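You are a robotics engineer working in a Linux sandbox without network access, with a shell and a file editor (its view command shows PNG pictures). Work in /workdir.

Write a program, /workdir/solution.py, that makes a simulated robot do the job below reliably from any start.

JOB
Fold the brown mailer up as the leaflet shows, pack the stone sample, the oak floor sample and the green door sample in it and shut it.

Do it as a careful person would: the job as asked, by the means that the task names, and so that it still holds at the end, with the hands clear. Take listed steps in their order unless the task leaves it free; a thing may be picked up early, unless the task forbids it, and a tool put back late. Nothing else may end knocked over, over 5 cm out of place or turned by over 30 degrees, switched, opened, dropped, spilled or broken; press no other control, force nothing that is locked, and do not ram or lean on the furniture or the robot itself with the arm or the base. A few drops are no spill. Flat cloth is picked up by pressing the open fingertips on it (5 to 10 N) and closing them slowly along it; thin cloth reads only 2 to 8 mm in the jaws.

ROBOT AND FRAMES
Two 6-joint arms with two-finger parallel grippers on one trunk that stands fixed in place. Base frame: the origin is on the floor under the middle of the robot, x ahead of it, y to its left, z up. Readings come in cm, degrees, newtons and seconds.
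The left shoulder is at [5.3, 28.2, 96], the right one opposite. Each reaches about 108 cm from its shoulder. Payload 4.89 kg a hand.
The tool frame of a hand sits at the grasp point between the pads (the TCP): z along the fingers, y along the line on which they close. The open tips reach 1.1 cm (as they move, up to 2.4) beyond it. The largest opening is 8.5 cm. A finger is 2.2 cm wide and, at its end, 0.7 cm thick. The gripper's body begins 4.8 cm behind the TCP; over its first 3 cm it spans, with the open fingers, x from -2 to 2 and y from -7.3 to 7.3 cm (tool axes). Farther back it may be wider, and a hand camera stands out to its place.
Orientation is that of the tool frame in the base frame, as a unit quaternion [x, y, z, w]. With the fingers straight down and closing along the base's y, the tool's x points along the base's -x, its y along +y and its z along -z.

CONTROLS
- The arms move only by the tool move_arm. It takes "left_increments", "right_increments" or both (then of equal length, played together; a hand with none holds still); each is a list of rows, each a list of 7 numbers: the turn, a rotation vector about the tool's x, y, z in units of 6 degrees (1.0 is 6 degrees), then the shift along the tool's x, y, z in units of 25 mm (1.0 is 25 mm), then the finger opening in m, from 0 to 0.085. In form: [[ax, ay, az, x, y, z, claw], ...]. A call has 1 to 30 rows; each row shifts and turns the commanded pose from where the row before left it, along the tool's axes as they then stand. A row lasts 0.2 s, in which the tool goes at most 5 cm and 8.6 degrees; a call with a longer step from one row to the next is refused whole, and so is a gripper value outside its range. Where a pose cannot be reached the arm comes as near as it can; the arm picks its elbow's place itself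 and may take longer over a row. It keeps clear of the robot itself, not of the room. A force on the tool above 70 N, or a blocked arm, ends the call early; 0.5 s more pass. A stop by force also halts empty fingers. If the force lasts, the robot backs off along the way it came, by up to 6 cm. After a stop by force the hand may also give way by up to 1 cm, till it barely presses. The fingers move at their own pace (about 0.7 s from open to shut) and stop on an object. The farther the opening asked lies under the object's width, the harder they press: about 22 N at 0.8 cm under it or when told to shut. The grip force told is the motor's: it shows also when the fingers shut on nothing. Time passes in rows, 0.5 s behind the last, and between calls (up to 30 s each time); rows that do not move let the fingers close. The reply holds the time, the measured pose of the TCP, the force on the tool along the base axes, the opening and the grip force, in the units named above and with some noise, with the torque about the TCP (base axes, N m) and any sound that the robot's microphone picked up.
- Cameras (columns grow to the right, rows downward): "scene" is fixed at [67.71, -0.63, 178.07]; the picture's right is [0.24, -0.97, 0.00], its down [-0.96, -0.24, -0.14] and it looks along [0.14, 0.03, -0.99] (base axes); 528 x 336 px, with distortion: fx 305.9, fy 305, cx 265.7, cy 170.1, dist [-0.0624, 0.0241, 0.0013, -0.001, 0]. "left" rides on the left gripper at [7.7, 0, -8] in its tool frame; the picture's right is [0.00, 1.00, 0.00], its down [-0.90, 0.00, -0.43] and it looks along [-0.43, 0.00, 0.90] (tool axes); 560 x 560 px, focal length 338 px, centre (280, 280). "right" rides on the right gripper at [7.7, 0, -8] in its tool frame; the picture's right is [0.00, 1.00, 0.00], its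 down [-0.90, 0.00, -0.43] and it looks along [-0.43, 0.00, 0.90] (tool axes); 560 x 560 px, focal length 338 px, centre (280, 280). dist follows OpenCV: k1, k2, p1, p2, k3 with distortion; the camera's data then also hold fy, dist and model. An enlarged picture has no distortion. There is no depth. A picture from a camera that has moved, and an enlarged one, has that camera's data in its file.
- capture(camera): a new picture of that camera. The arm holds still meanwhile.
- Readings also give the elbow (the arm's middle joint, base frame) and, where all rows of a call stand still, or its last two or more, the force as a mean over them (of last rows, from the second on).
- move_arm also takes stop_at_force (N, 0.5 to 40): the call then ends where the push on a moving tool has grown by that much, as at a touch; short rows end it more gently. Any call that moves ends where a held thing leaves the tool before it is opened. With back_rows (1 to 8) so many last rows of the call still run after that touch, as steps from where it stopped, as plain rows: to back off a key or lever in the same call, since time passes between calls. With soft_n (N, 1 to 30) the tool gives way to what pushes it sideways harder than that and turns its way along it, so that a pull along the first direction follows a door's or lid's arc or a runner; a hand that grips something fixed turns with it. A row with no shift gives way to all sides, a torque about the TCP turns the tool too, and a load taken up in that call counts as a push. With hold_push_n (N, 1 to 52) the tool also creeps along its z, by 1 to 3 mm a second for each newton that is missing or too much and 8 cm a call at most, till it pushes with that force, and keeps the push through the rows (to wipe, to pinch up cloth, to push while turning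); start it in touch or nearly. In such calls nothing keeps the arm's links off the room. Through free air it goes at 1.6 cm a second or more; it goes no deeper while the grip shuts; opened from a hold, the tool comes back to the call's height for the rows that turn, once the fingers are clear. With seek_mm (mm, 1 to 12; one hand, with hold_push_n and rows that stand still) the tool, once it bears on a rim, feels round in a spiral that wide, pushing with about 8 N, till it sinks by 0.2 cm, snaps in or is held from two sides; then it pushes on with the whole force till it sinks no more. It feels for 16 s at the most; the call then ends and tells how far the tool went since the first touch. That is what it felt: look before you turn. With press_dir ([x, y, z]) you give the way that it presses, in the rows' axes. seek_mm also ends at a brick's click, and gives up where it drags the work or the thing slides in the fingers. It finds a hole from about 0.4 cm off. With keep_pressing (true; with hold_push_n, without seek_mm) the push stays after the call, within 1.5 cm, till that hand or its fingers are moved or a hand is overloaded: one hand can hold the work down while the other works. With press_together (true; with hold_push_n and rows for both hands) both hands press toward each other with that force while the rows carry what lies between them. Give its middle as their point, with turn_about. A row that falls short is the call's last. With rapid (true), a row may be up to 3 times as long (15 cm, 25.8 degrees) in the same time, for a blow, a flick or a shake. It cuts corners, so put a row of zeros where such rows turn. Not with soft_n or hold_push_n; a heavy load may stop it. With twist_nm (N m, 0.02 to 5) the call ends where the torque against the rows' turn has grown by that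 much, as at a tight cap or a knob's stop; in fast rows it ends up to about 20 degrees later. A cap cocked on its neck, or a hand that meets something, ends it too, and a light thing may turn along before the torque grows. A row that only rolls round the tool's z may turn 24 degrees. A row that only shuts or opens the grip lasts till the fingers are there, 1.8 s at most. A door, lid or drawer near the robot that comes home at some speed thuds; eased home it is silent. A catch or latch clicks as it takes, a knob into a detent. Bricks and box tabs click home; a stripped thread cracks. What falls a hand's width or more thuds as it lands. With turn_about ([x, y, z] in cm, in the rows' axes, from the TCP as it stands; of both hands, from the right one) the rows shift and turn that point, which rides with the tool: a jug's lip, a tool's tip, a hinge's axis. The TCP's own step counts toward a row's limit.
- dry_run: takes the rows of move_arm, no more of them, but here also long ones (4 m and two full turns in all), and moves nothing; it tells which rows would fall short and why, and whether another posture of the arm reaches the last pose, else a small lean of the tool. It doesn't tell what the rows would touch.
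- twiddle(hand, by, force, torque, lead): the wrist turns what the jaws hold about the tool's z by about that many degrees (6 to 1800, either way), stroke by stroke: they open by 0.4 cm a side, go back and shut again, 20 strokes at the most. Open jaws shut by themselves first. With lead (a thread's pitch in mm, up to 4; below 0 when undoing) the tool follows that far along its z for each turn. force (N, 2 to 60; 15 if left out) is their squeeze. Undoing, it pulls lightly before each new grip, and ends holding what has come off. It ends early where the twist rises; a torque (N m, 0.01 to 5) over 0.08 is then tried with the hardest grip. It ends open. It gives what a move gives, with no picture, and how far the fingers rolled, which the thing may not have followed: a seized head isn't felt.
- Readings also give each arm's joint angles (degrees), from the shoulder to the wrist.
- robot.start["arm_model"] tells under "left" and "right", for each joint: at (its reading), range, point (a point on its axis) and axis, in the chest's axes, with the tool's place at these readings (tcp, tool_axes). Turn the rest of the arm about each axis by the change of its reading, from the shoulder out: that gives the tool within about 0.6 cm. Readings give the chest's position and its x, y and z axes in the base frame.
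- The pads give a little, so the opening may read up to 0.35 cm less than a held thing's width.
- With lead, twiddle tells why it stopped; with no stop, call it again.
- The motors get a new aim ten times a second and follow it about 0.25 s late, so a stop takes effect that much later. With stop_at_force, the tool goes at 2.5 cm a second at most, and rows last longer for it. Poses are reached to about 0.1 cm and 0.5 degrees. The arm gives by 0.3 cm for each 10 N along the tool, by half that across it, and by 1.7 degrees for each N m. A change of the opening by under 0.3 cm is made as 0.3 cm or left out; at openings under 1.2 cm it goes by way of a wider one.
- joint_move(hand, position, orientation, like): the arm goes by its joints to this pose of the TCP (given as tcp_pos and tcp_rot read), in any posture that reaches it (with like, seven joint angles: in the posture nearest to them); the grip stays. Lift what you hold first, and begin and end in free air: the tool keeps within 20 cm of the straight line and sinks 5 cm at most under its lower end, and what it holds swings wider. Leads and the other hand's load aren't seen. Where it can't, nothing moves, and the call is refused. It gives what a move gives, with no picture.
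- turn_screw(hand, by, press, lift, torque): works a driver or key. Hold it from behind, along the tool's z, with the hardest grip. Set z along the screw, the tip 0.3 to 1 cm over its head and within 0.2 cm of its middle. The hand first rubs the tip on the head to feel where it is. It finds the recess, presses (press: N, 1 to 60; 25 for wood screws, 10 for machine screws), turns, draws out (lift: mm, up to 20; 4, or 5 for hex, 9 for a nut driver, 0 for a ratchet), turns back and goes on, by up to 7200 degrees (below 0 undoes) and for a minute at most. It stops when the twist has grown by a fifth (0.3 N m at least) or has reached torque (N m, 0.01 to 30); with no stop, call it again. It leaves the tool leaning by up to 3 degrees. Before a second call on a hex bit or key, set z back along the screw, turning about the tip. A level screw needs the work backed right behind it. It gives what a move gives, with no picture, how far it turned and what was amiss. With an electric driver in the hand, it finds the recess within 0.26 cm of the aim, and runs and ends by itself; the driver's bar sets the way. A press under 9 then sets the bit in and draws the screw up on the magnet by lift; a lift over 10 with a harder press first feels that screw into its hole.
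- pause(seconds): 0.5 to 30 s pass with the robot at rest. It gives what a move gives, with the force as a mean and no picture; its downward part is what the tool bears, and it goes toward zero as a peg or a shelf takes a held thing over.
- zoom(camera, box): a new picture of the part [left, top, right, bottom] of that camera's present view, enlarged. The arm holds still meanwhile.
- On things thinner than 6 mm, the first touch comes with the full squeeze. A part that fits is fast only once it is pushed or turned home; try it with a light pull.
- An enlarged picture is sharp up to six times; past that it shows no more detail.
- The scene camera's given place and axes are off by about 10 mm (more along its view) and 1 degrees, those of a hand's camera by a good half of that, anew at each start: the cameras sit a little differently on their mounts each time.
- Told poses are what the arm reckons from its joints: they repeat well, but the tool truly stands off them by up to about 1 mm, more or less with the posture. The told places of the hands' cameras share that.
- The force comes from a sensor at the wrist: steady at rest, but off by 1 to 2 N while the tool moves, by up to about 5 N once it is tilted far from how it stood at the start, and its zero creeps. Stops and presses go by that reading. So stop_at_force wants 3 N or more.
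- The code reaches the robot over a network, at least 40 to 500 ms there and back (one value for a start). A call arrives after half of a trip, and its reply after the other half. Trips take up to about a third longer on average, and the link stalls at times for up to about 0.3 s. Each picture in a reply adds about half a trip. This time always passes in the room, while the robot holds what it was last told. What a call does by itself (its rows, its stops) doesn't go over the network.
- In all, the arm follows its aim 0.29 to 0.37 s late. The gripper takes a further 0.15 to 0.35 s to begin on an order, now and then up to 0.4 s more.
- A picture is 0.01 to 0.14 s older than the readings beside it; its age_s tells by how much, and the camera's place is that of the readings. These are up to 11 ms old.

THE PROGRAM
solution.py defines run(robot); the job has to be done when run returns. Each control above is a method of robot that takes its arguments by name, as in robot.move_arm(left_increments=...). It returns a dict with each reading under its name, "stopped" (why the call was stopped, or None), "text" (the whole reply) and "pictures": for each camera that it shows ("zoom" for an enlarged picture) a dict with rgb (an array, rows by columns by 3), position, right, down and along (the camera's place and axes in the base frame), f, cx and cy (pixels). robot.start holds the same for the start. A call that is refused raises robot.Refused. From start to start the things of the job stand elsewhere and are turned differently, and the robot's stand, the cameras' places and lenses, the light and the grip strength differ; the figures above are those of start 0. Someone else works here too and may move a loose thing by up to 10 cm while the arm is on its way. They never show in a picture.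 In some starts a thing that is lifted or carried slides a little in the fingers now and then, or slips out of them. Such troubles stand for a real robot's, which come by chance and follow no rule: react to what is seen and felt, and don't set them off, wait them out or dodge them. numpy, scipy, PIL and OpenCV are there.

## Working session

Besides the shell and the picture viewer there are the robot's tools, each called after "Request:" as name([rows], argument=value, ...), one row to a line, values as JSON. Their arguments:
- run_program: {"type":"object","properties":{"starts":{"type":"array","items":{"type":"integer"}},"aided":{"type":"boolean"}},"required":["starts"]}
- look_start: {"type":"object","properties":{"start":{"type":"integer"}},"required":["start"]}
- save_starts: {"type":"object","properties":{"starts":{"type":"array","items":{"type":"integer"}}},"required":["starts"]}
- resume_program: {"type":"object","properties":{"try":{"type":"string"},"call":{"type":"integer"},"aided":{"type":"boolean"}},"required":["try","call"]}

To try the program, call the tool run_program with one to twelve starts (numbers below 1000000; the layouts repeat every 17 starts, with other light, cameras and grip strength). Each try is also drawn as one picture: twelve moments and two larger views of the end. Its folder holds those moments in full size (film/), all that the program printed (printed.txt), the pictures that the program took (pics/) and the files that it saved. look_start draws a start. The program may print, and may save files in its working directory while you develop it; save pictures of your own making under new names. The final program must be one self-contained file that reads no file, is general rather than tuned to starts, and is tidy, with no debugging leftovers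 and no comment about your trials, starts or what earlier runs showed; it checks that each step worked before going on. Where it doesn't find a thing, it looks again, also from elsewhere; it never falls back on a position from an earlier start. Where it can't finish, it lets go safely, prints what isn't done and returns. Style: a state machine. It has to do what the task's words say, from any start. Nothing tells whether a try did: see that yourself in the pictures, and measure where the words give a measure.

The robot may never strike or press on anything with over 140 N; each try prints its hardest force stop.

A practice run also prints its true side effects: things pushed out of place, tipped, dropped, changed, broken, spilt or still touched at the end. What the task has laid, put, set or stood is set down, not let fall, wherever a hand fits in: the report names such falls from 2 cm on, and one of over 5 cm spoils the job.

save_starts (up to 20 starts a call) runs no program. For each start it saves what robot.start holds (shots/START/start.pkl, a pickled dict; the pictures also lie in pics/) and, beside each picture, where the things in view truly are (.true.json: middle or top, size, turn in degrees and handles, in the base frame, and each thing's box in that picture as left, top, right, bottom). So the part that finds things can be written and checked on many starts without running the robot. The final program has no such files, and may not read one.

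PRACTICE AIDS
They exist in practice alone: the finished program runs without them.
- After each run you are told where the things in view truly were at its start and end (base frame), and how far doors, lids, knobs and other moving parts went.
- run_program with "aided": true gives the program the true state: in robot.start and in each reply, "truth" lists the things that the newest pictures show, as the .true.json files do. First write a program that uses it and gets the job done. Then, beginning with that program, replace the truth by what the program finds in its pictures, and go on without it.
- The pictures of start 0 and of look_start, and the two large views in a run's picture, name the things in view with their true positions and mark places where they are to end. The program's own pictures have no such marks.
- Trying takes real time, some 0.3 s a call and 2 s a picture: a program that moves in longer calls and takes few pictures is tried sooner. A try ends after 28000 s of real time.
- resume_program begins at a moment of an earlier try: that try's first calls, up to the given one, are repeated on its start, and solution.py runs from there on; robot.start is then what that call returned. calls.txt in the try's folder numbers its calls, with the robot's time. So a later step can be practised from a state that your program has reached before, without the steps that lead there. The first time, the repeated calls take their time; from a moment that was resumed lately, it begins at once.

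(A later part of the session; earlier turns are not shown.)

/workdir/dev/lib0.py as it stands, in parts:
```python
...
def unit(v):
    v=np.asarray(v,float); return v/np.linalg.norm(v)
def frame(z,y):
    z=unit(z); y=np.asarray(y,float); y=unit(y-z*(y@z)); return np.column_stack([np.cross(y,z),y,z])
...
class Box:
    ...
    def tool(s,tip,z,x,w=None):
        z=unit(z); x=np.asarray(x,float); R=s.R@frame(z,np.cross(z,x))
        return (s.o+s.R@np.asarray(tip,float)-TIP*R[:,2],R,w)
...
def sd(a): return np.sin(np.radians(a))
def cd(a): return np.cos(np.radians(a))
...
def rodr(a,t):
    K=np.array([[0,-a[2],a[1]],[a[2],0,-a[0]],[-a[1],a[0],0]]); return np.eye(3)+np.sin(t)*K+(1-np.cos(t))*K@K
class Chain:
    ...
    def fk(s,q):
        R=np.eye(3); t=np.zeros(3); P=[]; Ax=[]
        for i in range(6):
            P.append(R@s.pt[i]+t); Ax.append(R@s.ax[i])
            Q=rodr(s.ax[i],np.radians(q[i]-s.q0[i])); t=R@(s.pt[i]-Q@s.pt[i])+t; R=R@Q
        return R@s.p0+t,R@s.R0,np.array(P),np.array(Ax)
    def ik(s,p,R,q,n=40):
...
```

View /tmp/a.png

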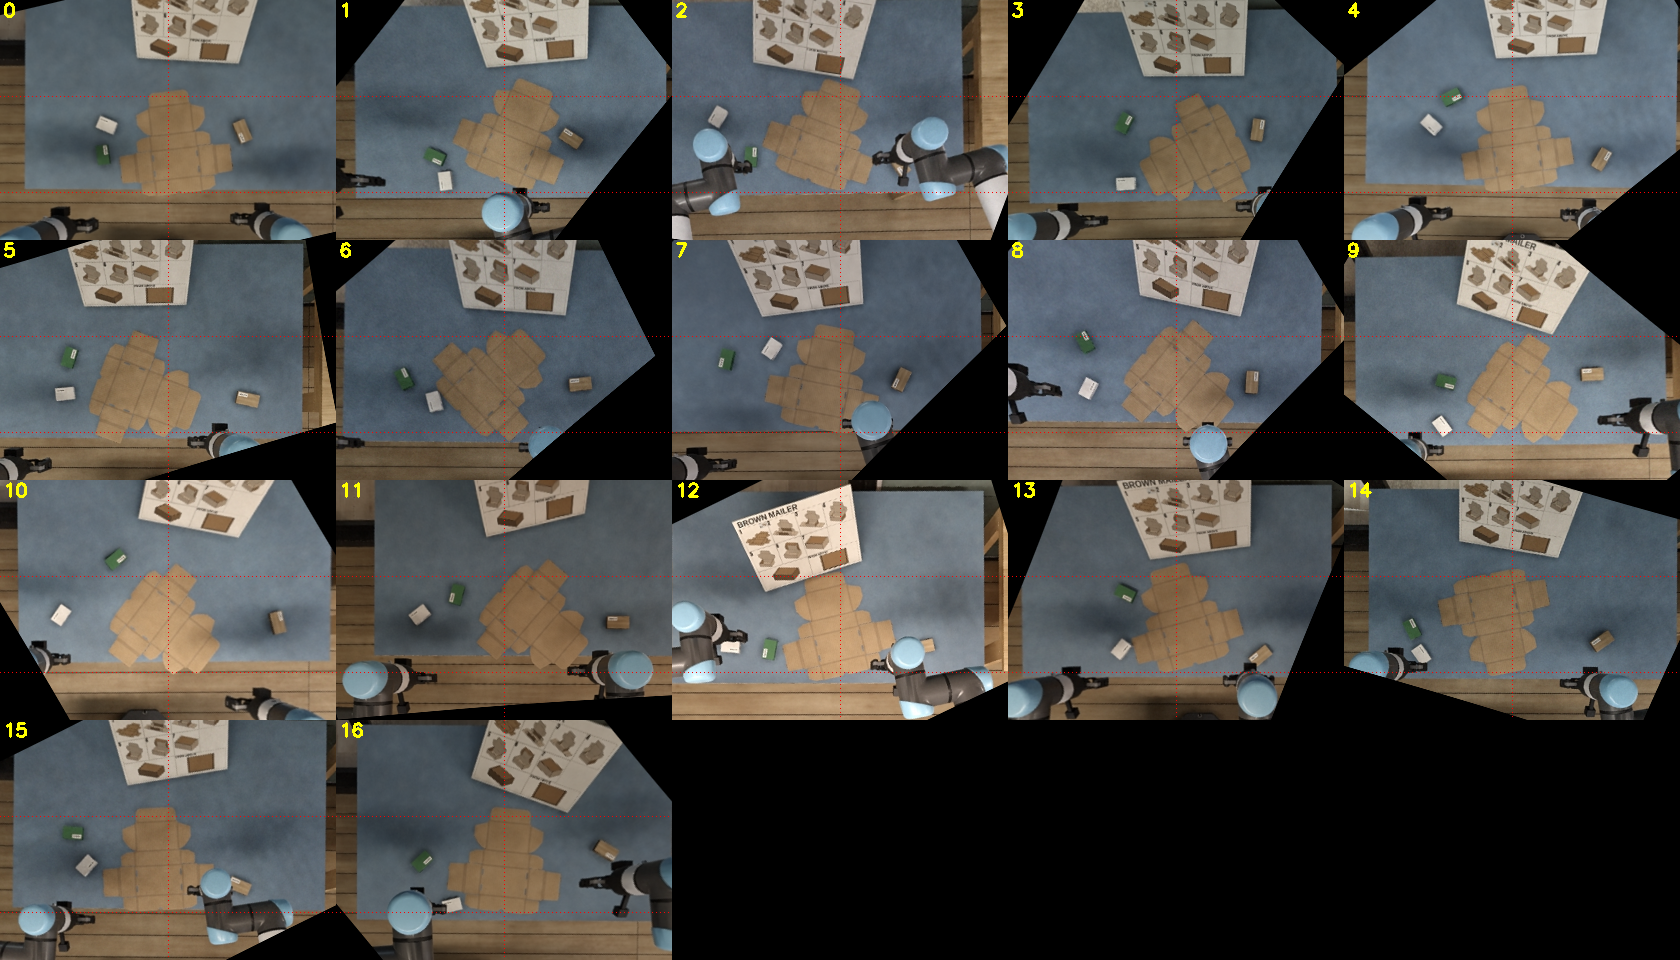

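```bash
cd /workdir
cat > dev/geom.py <<'E'
import cv2,pickle
def _mir(p): return [(-x,y) for x,y in p]
PAN={}
def _add(n,parent,pt,ax,poly): PAN[n]=(parent,np.array([*pt,.15]),np.array([*ax,0.]),np.array(poly,float))
_add('base',None,(0,0),(1,0),[(-9.8,-6.15),(9.8,-6.15),(9.8,6.15),(-9.8,6.15)])
_add('front','base',(0,-6.15),(-1,0),[(-9.5,-6.15),(9.5,-6.15),(9.5,-12.4),(-9.5,-12.4)])
_add('back','base',(0,6.15),(1,0),[(-9.5,6.15),(9.5,6.15),(9.5,12.46),(-9.5,12.46)])
_add('lid','back',(0,12.46),(1,0),[(-8.72,12.46),(8.72,12.46),(8.72,24.43),(-8.72,24.43)])
_add('tuck','lid',(0,24.43),(1,0),[(-8.2,24.43),(8.2,24.43),(8.2,28.3),(7.6,29.6),(6.4,30.1),(-6.4,30.1),(-7.6,29.6),(-8.2,28.3)])
for s in (1,-1):
    m=(lambda p:p) if s>0 else _mir
    ear=[(9.5,6.35),(14.7,6.35),(15.1,6.75),(15.1,10.6),(13.1,11.9),(9.5,12.2)]
    _add(f'bear{s}','back',(9.5*s,0),(0,-s),m(ear))
    _add(f'fear{s}','front',(9.5*s,0),(0,-s),m([(x,-y) for x,y in ear]))
    _add(f'outer{s}','base',(9.82*s,0),(0,-s),m([(9.82,-6.2),(16.13,-6.2),(16.13,6.2),(9.82,6.2)]))
    _add(f'top{s}',f'outer{s}',(16.13*s,0),(0,-s),m([(16.13,-6.2),(16.8,-6.2),(16.8,6.2),(16.13,6.2)]))
    _add(f'inner{s}',f'top{s}',(16.8*s,0),(0,-s),m([(16.8,-5.85),(22.8,-5.55),(22.8,5.55),(16.8,5.85)]))
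    _add(f'wing{s}','lid',(8.72*s,0),(0,-s),m([(8.72,12.7),(10,12.95),(11.3,13.85),(12.7,15.45),(13.97,17.95),(13.97,21.75),(8.72,23.55)]))
def panel_frames(ang):
    T={}
    for n,(par,pt,ax,poly) in PAN.items():
        R,t=T[par] if par else (np.eye(3),np.zeros(3))
        Q=rodr(ax,np.radians(ang.get(n,0))); T[n]=(R@Q,R@(pt-Q@pt)+t)
    return T
def _box(x,y,z,d=.45):
    g=[np.linspace(a,b,max(2,int((b-a)/d)+2)) for a,b in (x,y,z)]
    P=np.stack(np.meshgrid(*g),-1).reshape(-1,3)
    return P[(np.isin(P[:,0],x))|(np.isin(P[:,1],y))|(np.isin(P[:,2],z))]
def _link(a,b,r,hx):
    a=np.array(a);b=np.array(b);n=int(np.linalg.norm(b-a)/.5)+2
    return np.array([[x,*(a+(b-a)*t+r*np.array([np.cos(u),np.sin(u)]))] for t in np.linspace(0,1,n) for u in np.arange(8)*np.pi/4 for x in (-hx,0,hx)])
def _cyl(a,b,r):
    a=np.array(a,float);b=np.array(b,float);z=unit(b-a);R=frame(z,[1,.3,.1] if abs(z[0])<.8 else [0,1,0])
    return np.array([a+(b-a)*t+R@[r*np.cos(u),r*np.sin(u),0] for t in np.linspace(0,1,int(np.linalg.norm(b-a)/1.2)+2) for u in np.arange(18)*np.pi/9])
_G={}
def gripper(w):
    w=round(w*5)/5
    if w not in _G:
        y=w/2+.75; z=6.09+np.sqrt(5.75**2-(y-1.32)**2); q=np.arcsin((3.7)/5.75)-np.arcsin((y-1.32)/5.75)
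        dr=(3.06+3.15*np.cos(q)+.41*np.sin(q),5.49+3.15*np.sin(q)-.41*np.cos(q))
        pad=_box((-1.1,1.1),(w/2,w/2+.75),(z+.7,z+4.45))
        lk=np.vstack([_link((y+.2,z+1.2),(y+1.8,z-.65),.55,1.35),_link((y+1.8,z-.65),dr,.55,1.35),_link(dr,(3.06,5.49),.55,1.35),_link((1.32,6.09),(y,z),.55,1.95)])
        body=np.vstack([_box((-2,2),(-3.7,3.7),(4.2,7.6),.8),_cyl([0,0,-14],[0,0,4.2],3.8),_box((-5.3,-3),(-1.5,1.5),(2.2,5.8),.8)])
        cam=np.vstack([_box((6.2,9.7),(-1.6,1.6),(2.6,5.9),.8),_cyl([3.7,0,2],[7,0,4],.5)])
        o=np.array([0,0,13.95]); f=np.array([1,-1,1])
        _G[w]={'pad':np.vstack([pad,pad*f])-o,'link':np.vstack([lk,lk*f])-o,'body':body-o,'cam':cam-o}
    return _G[w]
def arm_points(C,pose,q):
    p,R,w=pose; d={k:v@R.T+p for k,v in gripper(w).items()}
    _,_,P,Ax=C.fk(q); wc=p-24.2*R[:,2]; u=unit(P[4]-wc); v=unit(P[3]-P[4])
    d['wrist']=np.vstack([_cyl(wc-4.5*u,P[4]+5*u,4.3),_cyl(P[4],P[3]+5*v,4.5),_cyl(P[2],P[3],4.5)])
    return d
def poly_dist(P,poly):
    a=poly;b=np.roll(poly,-1,0);e=b-a
    t=np.clip(((P[:,None,:2]-a)*e).sum(-1)/(e*e).sum(-1),0,1)
    d=np.linalg.norm(P[:,None,:2]-a-t[...,None]*e,axis=-1).min(1)
    cr=e[:,0]*(P[:,None,1]-a[:,1])-e[:,1]*(P[:,None,0]-a[:,0])
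    d[(cr>=0).all(1)|(cr<=0).all(1)]=0
    return np.hypot(d,P[:,2]-.15)-.15
from scipy.spatial import cKDTree
_st=pickle.load(open('/workdir/shots/0/start.pkl','rb')); CH={h:Chain(_st,h) for h in H}
def best_q(C,p,R):
    out=[]
    for j6 in (-120,0,120):
        q=C.q0.copy(); q[5]=j6; q,e=C.ik(p,R,q,80); out.append((e>.05,abs(q[5]),e,q))
    o=min(out,key=lambda o:o[:3]); return o[3],o[2]
def check(name,B,edge,seq,lim=1.0,draw=None):
    """seq: list of (angles, {hand: pose})"""
    worst={};qs={};Q={h:[] for h in H};ims=[]
    def put(k,d,i):
        if d<lim and d<worst.get(k,(9,))[0]: worst[k]=(round(float(d),2),i)
    for i,(ang,poses) in enumerate(seq):
        T=panel_frames(ang);pts={}
        for h,pose in poses.items():
            qs[h],e=CH[h].ik(*pose[:2],qs[h],60) if h in qs else best_q(CH[h],*pose[:2])
            Q[h].append(qs[h])
            if e>.05: put(h+' UNREACH',-e,i)
            pts[h]={k:(v-B.o)@B.R for k,v in arm_points(CH[h],pose,qs[h]).items()}
            for k,P in pts[h].items():
                Wd=P@B.R.T+B.o; dt=np.hypot(np.maximum(edge-Wd[:,0],0),np.maximum(np.maximum(P[:,2],-4-P[:,2]),0))+np.where(Wd[:,0]>edge,np.minimum(P[:,2],0),0)
                if k!='pad': put(f'{h[0]}.{k}-table',dt.min(),i)
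                for n,(R,t) in T.items():
                    L=(P-t)@R; m=np.abs(L[:,2])<lim+.4
                    if m.any(): put(f'{h[0]}.{k}-{n}',poly_dist(L[m],PAN[n][3]).min(),i)
        if len(pts)==2:
            for k,P in pts['left'].items():
                tr=cKDTree(P)
                for k2,P2 in pts['right'].items(): put(f'L.{k}-R.{k2}',tr.query(P2)[0].min()-1,i)
        if draw and i in draw:
            row=[]
            for u,v in (([1,0,0],[0,1,0]),([1,0,0],[0,0,1]),([0,1,0],[0,0,1])):
                im=np.full((300,420,3),255,np.uint8); f=lambda P:np.c_[210+8*P@u,(170 if v[1] else 260)-8*P@v].astype(int)
                for h in pts:
                    for P in pts[h].values():
                        a=f(P);a=a[(a>=0).all(1)&(a<[420,300]).all(1)];im[a[:,1],a[:,0]]=(200,0,0) if h=='left' else (0,140,0)
                for n,(R,t) in T.items(): cv2.polylines(im,[f(np.c_[PAN[n][3],np.full(len(PAN[n][3]),.15)]@R.T+t)],True,(0,0,200))
                row.append(im)
            ims.append(np.hstack(row))
    print(name,worst)
    for h in H:
        if Q[h]: a=np.array(Q[h]); print('    ',h,'elbow>=%.0f J4 %.0f..%.0f J5 %.0f..%.0f J6 %.0f..%.0f'%(a[:,2].min(),a[:,3].min(),a[:,3].max(),a[:,4].min(),a[:,4].max(),a[:,5].min(),a[:,5].max()))
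    if ims: cv2.imwrite('/tmp/a.png',np.vstack(ims))
E
cat > dev/paths.py <<'E'
SIDE={1:'left',-1:'right'}
def lean(deg,az):
    """Tool direction for a tool whose wrist leans by deg toward the azimuth az."""
    return np.array([-sd(deg)*cd(az),-sd(deg)*sd(az),-cd(deg)])
def mirror(s,tip,z,x,w=0):
    m=np.array([s,1,1.]); return np.asarray(tip)*m,np.asarray(z)*m,np.asarray(x)*m,w
def back_path(th):
    pitch=np.interp(th,[0,90,140],[-32,25,42])
    z=np.array([0,-cd(pitch),-sd(pitch)]); x=np.array([0,sd(pitch),-cd(pitch)])
    u=np.array([0,cd(th),sd(th)]); n=np.array([0,sd(th),-cd(th)])
    c=np.array([4,6.15,.15])+5.2*u+.15*n
    k=np.clip((n@x)/.15,-1,1)
    return c+1.1*k*x,z,x,0
def front_path(th,x0):
    u=np.array([0,-cd(th),sd(th)]); n=np.array([0,-sd(th),-cd(th)])
    if th<=90: return [x0,-6.15-1.25-6.25*cd(th),np.interp(th,[30,60,90],[.8,2.5,4.2])],[0,0,-1],[0,-1,0],0
    return np.array([x0,-7.25,.15])+4.6*u+.15*n,[0,0,-1],[0,-1,0],0
def back_ear_path(ph,wall=85):
    u=np.array([cd(ph),-sd(ph),0]); n=np.array([sd(ph),cd(ph),0])
    az=np.interp(ph,[0,60,120,170],[35,10,-35,-70]); L=np.interp(ph,[0,60,170],[35,25,20])
    z=lean(L,az); x=np.array([cd(az),sd(az),0])
    R=frame(z,np.cross(z,x))
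    c=np.array([9.5,6.15+1.8*cd(wall),1.8])+4.2*u+n*(.15+1.1*abs(R[:,0]@n)+.75*abs(R[:,1]@n))
    return c,z,x,0
def front_ear_path(ph,w,wall=82):
    d=np.array([-sd(ph/2),cd(ph/2),0]); r=min(4.2,w/2*np.tan(np.radians(min(ph,170)/2))) if w>3 else 4.2
    return np.array([9.5,-6.15-3.5*cd(wall),3])+d*(r-1.4),[0,0,-1],d*-1,w
E
cat > /tmp/c1.py <<'E'
for f in ('lib0','geom','paths'): exec(open(f'/workdir/dev/{f}.py').read())
for edge in (56,67):
    B=Box([edge+8.5,0],90); print('== edge',edge)
    hold=B.tool([-6,-2.5,.5],lean(58,205),[0,0,1],0)
    check('back',B,edge,[({'back':t},{'left':B.tool(*back_path(t)),'right':hold}) for t in range(0,141,10)],draw=[0,14] if edge==56 else None)
    hold=B.tool([1.5,1,.6],lean(35,180),[0,-1,0],0)
    check('front',B,edge,[({'back':78,'front':t},{'left':B.tool(*front_path(t,7)),'right':hold}) for t in range(0,141,10)])
    for s in (1,-1):
        hold=B.tool(*mirror(s,[-3,0,.6],lean(35,180),[0,-1,0]))
        check('bear',B,edge,[({'back':85,'front':80,f'bear{s}':t},{SIDE[s]:B.tool(*mirror(s,*back_ear_path(t))),SIDE[-s]:hold}) for t in range(0,171,10)])
    s=1;hold=B.tool(*mirror(s,[-3,0,.6],lean(35,180),[0,-1,0]))
    check('fear',B,edge,[({'back':80,'front':82,'bear1':90,f'fear{s}':t},{SIDE[s]:B.tool(*mirror(s,*front_ear_path(t,w))),SIDE[-s]:hold}) for t,w in [(0,6),(40,6),(80,6),(110,6),(130,4),(150,2.5),(170,1.3)]])
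E
python3 /tmp/c1.py
```

```text
== edge 56
back {'left UNREACH': (-8.16, 0), 'l.pad-back': (-0.05, 12), 'l.pad-lid': (0.02, 13), 'l.wrist-lid': (0.09, 2), 'l.wrist-tuck': (0.03, 2), 'l.wrist-wing1': (-0.15, 1), 'r.pad-base': (-0.15, 0), 'r.link-table': (0.78, 14), 'r.link-base': (0.48, 14), 'r.link-front': (0.97, 14), 'r.link-outer-1': (0.61, 14), 'r.cam-wing-1': (-0.14, 13), 'r.cam-lid': (-0.03, 13), 'r.cam-tuck': (0.29, 13), 'r.link-wing-1': (0.41, 14), 'r.body-wing-1': (-0.12, 14)}
     left elbow>=70 J4 203..273 J5 113..132 J6 -23..22
     right elbow>=80 J4 102..102 J5 39..39 J6 51..51
front {'l.pad-front': (-0.01, 12), 'r.pad-base': (-0.14, 0), 'l.link-front': (-0.15, 7), 'l.link-fear1': (0.72, 6), 'r.link-front': (0.26, 14)}
     left elbow>=64 J4 119..127 J5 90..90 J6 -164..-161
     right elbow>=100 J4 154..154 J5 56..56 J6 -163..-163
bear {'l.pad-bear1': (-0.05, 0), 'l.link-bear1': (0.14, 0), 'r.pad-base': (-0.14, 0), 'l.body-wing1': (0.14, 3), 'l.pad-outer1': (0.91, 2), 'l.link-wing1': (0.74, 10), 'l.pad-back': (0.64, 17)}
     left elbow>=84 J4 111..188 J5 63..78 J6 -145..-46
     right elbow>=101 J4 151..151 J5 56..56 J6 -168..-168
bear {'r.pad-bear-1': (-0.05, 0), 'r.link-bear-1': (0.14, 0), 'l.pad-base': (-0.14, 0), 'r.body-wing-1': (0.14, 3), 'r.pad-outer-1': (0.91, 2), 'r.link-wing-1': (0.74, 10), 'r.pad-back': (0.64, 17)}
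     left elbow>=101 J4 151..151 J5 56..56 J6 -168..-168
     right elbow>=84 J4 111..188 J5 63..78 J6 -145..-46
fear {'l.pad-front': (-0.15, 3), 'l.pad-fear1': (-0.13, 0), 'l.link-front': (-0.14, 1), 'l.link-fear1': (0.17, 1), 'r.pad-base': (-0.14, 0)}
     left elbow>=79 J4 124..126 J5 90..90 J6 -164..-77
     right elbow>=101 J4 151..151 J5 56..56 J6 -168..-168
== edge 67
back {'left UNREACH': (-3.24, 0), 'l.pad-back': (-0.05, 12), 'l.pad-lid': (0.02, 13), 'r.pad-base': (-0.15, 0), 'r.link-table': (0.78, 14), 'r.link-base': (0.48, 14), 'r.link-front': (0.97, 14), 'r.link-outer-1': (0.61, 14), 'r.cam-wing-1': (-0.14, 13), 'r.cam-lid': (-0.03, 13), 'r.cam-tuck': (0.29, 13), 'r.link-wing-1': (0.41, 14), 'r.body-wing-1': (-0.12, 14)}
     left elbow>=55 J4 195..273 J5 109..123 J6 -18..18
     right elbow>=52 J4 86..86 J5 39..39 J6 51..51
front {'l.pad-front': (-0.01, 12), 'r.pad-base': (-0.14, 0), 'l.link-front': (-0.15, 7), 'l.link-fear1': (0.72, 6), 'r.link-front': (0.26, 14)}
     left elbow>=28 J4 101..115 J5 90..90 J6 -166..-164
     right elbow>=79 J4 141..141 J5 56..56 J6 -165..-165
bear {'l.pad-bear1': (-0.05, 0), 'l.link-bear1': (0.14, 0), 'r.pad-base': (-0.14, 0), 'l.body-wing1': (0.14, 3), 'l.pad-outer1': (0.91, 2), 'l.link-wing1': (0.74, 10), 'l.pad-back': (0.64, 17)}
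     left elbow>=61 J4 99..177 J5 63..79 J6 -147..-47
     right elbow>=81 J4 139..139 J5 55..55 J6 -170..-170
bear {'r.pad-bear-1': (-0.05, 0), 'r.link-bear-1': (0.14, 0), 'l.pad-base': (-0.14, 0), 'r.body-wing-1': (0.14, 3), 'r.pad-outer-1': (0.91, 2), 'r.link-wing-1': (0.74, 10), 'r.pad-back': (0.64, 17)}
     left elbow>=81 J4 139..139 J5 55..55 J6 -170..-170
     right elbow>=61 J4 99..177 J5 63..79 J6 -147..-47
fear {'l.pad-front': (-0.15, 3), 'l.pad-fear1': (-0.13, 0), 'l.link-front': (-0.14, 1), 'l.link-fear1': (0.17, 1), 'r.pad-base': (-0.14, 0)}
     left elbow>=52 J4 111..114 J5 90..90 J6 -166..-79
     right elbow>=81 J4 139..139 J5 55..55 J6 -170..-170
```

View /tmp/a.png

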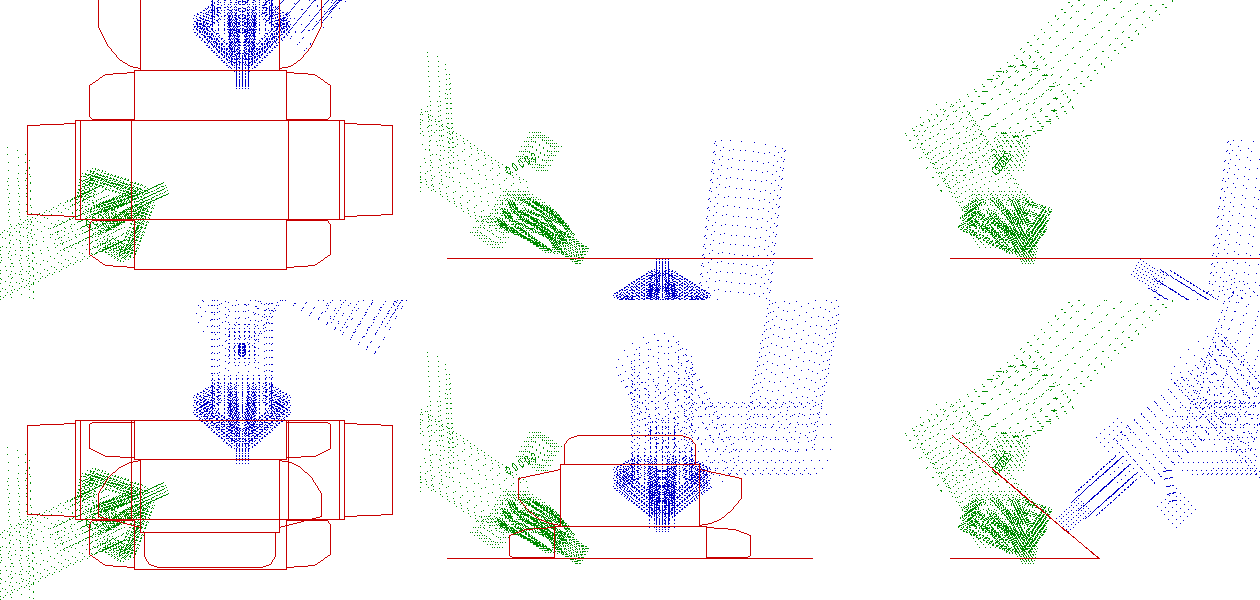

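```bash
cd /workdir; ls; ls dev runs; cat dev/lib0.py
```

```text
__pycache__
dev
pics
runs
shots
solution.py
start0
dev:
e1.py
e2.py
e3.py
geom.py
lib0.py
mk.sh
paths.py
tile.py

runs:
002_start0
003_start9
004_start0
005_start0
006_start0
007_start0
008_start1
009_start1
010_start1
011_start1
012_start1
013_start1
014_start1
import numpy as np, json, time
from scipy.spatial.transform import Rotation as Rot
np.set_printoptions(precision=2, suppress=True, linewidth=200)
H=('left','right')
def unit(v):
    v=np.asarray(v,float); return v/np.linalg.norm(v)
def frame(z,y):
    z=unit(z); y=np.asarray(y,float); y=unit(y-z*(y@z)); return np.column_stack([np.cross(y,z),y,z])
def rot(axis,deg): return Rot.from_rotvec(unit(axis)*np.radians(deg)).as_matrix()
class Arms:
    def __init__(s,robot):
        s.robot=robot; s.last=robot.start; s.truth={}
        s.cmd={h:s.pose(h) for h in H}; s.w={h:min(8.5,s.last[h+'_gripper_width']) for h in H}
        s.note(robot.start)
    def note(s,r):
        for t in r.get('truth') or []: s.truth[t['name'].replace('brown mailer ','')]=t
        if 'left_tcp_pos' in r: s.last=r
        return r
    def pose(s,h): return np.array(s.last[h+'_tcp_pos'],float),Rot.from_quat(s.last[h+'_tcp_rot']).as_matrix()
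    def force(s,h): return np.array(s.last[h+'_wrist_force'])
    def rows(s,a,b):
        (p,R,_),(q,Q,w)=a,b
        return list(np.degrees(Rot.from_matrix(R.T@Q).as_rotvec())/6)+list(R.T@(q-p)/2.5)+[w/100]
    def go(s,left=None,right=None,v=4.0,a=8.0,free=True,**kw):
        W={h:w for h,w in zip(H,(left,right)) if w}
        for h in W:
            if free and np.linalg.norm(s.force(h))<3.5: s.cmd[h]=s.pose(h)
        n=len(list(W.values())[0]); path={h:[(*s.cmd[h],s.w[h])] for h in W}
        for i in range(n):
            k=1
            for h in W:
                p,R,_=path[h][-1]; q,Q,w=W[h][i]
                k=max(k,int(np.ceil(np.linalg.norm(q-p)/v-1e-6)),int(np.ceil(np.degrees(Rot.from_matrix(R.T@Q).magnitude())/a-1e-6)))
            for h in W:
                p,R,w0=path[h][-1]; q,Q,w=W[h][i]; w=w0 if w is None else w
                rv=Rot.from_matrix(R.T@Q).as_rotvec()
                for j in range(1,k+1): path[h].append((p+(q-p)*j/k,R@Rot.from_rotvec(rv*j/k).as_matrix(),w))
        N=len(path[list(W)[0]])-1
        for i in range(0,N,30):
            args={h+'_increments':[[float(x) for x in s.rows(path[h][j],path[h][j+1])] for j in range(i,min(N,i+30))] for h in W}
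            r=s.note(s.robot.move_arm(**args,**kw))
            for h in W:
                p,R,w=path[h][min(N,i+30)]; s.cmd[h]=(p,R); s.w[h]=w
            if r['stopped']:
                print('STOP',r['stopped'][:70])
                for h in W: s.cmd[h]=s.pose(h)
                break
        return r
    def show(s,tag=''):
        print(tag,'t%.0f'%s.last['clock'],*[f"{h[0]} p{s.pose(h)[0]} e{s.pose(h)[0]-s.cmd[h][0]} F{s.force(h)} w{s.last[h+'_gripper_width']}" for h in H])
    def angles(s,cam='scene'):
        s.truth={}
        s.note(s.robot.capture(camera=cam))
        print('   ',{n.replace('right','R').replace('left','L'):t['now'] for n,t in s.truth.items() if abs(t.get('now',0))>0.9},[(t['centre'],t['yaw']) for n,t in s.truth.items() if n=='brown mailer'])
TIP=2.3; SHOW=['right']
Z=np.array([0,0,1.])
class Box:
    def __init__(s,c,yaw):
        s.o=np.array([c[0],c[1],74.0]); s.R=rot(Z,yaw)
    def tool(s,tip,z,x,w=None):
        z=unit(z); x=np.asarray(x,float); R=s.R@frame(z,np.cross(z,x))
        return (s.o+s.R@np.asarray(tip,float)-TIP*R[:,2],R,w)
    def tip(s,pose): return s.R.T@(pose[0]+TIP*pose[1][:,2]-s.o)
    def vec(s,v): return s.R.T@v
def box_of(A): t=A.truth['brown mailer']; return Box(t['centre'],t['yaw'])
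def sd(a): return np.sin(np.radians(a))
def cd(a): return np.cos(np.radians(a))
def rep(A,B,tag=''):
    print(tag,*[f"{h[0]}{B.tip(A.pose(h))} F{B.vec(A.force(h)).round(1)}" for h in SHOW],{n.replace('right','R').replace('left','L'):t['now'] for n,t in A.truth.items() if abs(t.get('now',0))>0.9},B.R.T[:2,:2]@(np.array(A.truth['brown mailer']['centre'][:2])-B.o[:2]))
def rodr(a,t):
    K=np.array([[0,-a[2],a[1]],[a[2],0,-a[0]],[-a[1],a[0],0]]); return np.eye(3)+np.sin(t)*K+(1-np.cos(t))*K@K
class Chain:
    J=[0,1,3,4,5,6]
    def __init__(s,start,h):
        m=start['arm_model'][h]; c=np.array(start['chest position'])
        s.q0=np.array(m['at'])[s.J]; s.lim=np.array(m['range'])[s.J]
        s.pt=np.array(m['point'])[s.J]+c; s.ax=np.array([unit(a) for a in np.array(m['axis'])[s.J]])
        s.p0=np.array(m['tcp'])+c; s.R0=Rot.from_matrix(np.array(m['tool_axes']).T).as_matrix()
    def fk(s,q):
        R=np.eye(3); t=np.zeros(3); P=[]; Ax=[]
        for i in range(6):
            P.append(R@s.pt[i]+t); Ax.append(R@s.ax[i])
            Q=rodr(s.ax[i],np.radians(q[i]-s.q0[i])); t=R@(s.pt[i]-Q@s.pt[i])+t; R=R@Q
        return R@s.p0+t,R@s.R0,np.array(P),np.array(Ax)
    def ik(s,p,R,q,n=40):
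        q=np.array(q,float)
        for _ in range(n):
            pp,RR,P,Ax=s.fk(q)
            e=np.r_[p-pp,20*Rot.from_matrix(R@RR.T).as_rotvec()]
            if np.abs(e).max()<.01: break
            Jm=np.vstack([np.cross(Ax,pp-P).T,20*Ax.T])
            d=np.degrees(np.linalg.solve(Jm.T@Jm+.5*np.eye(6),Jm.T@e))
            q=np.clip(q+d*min(1,20/np.abs(d).max()),s.lim[:,0],s.lim[:,1])
        return q,np.abs(e).max()
```

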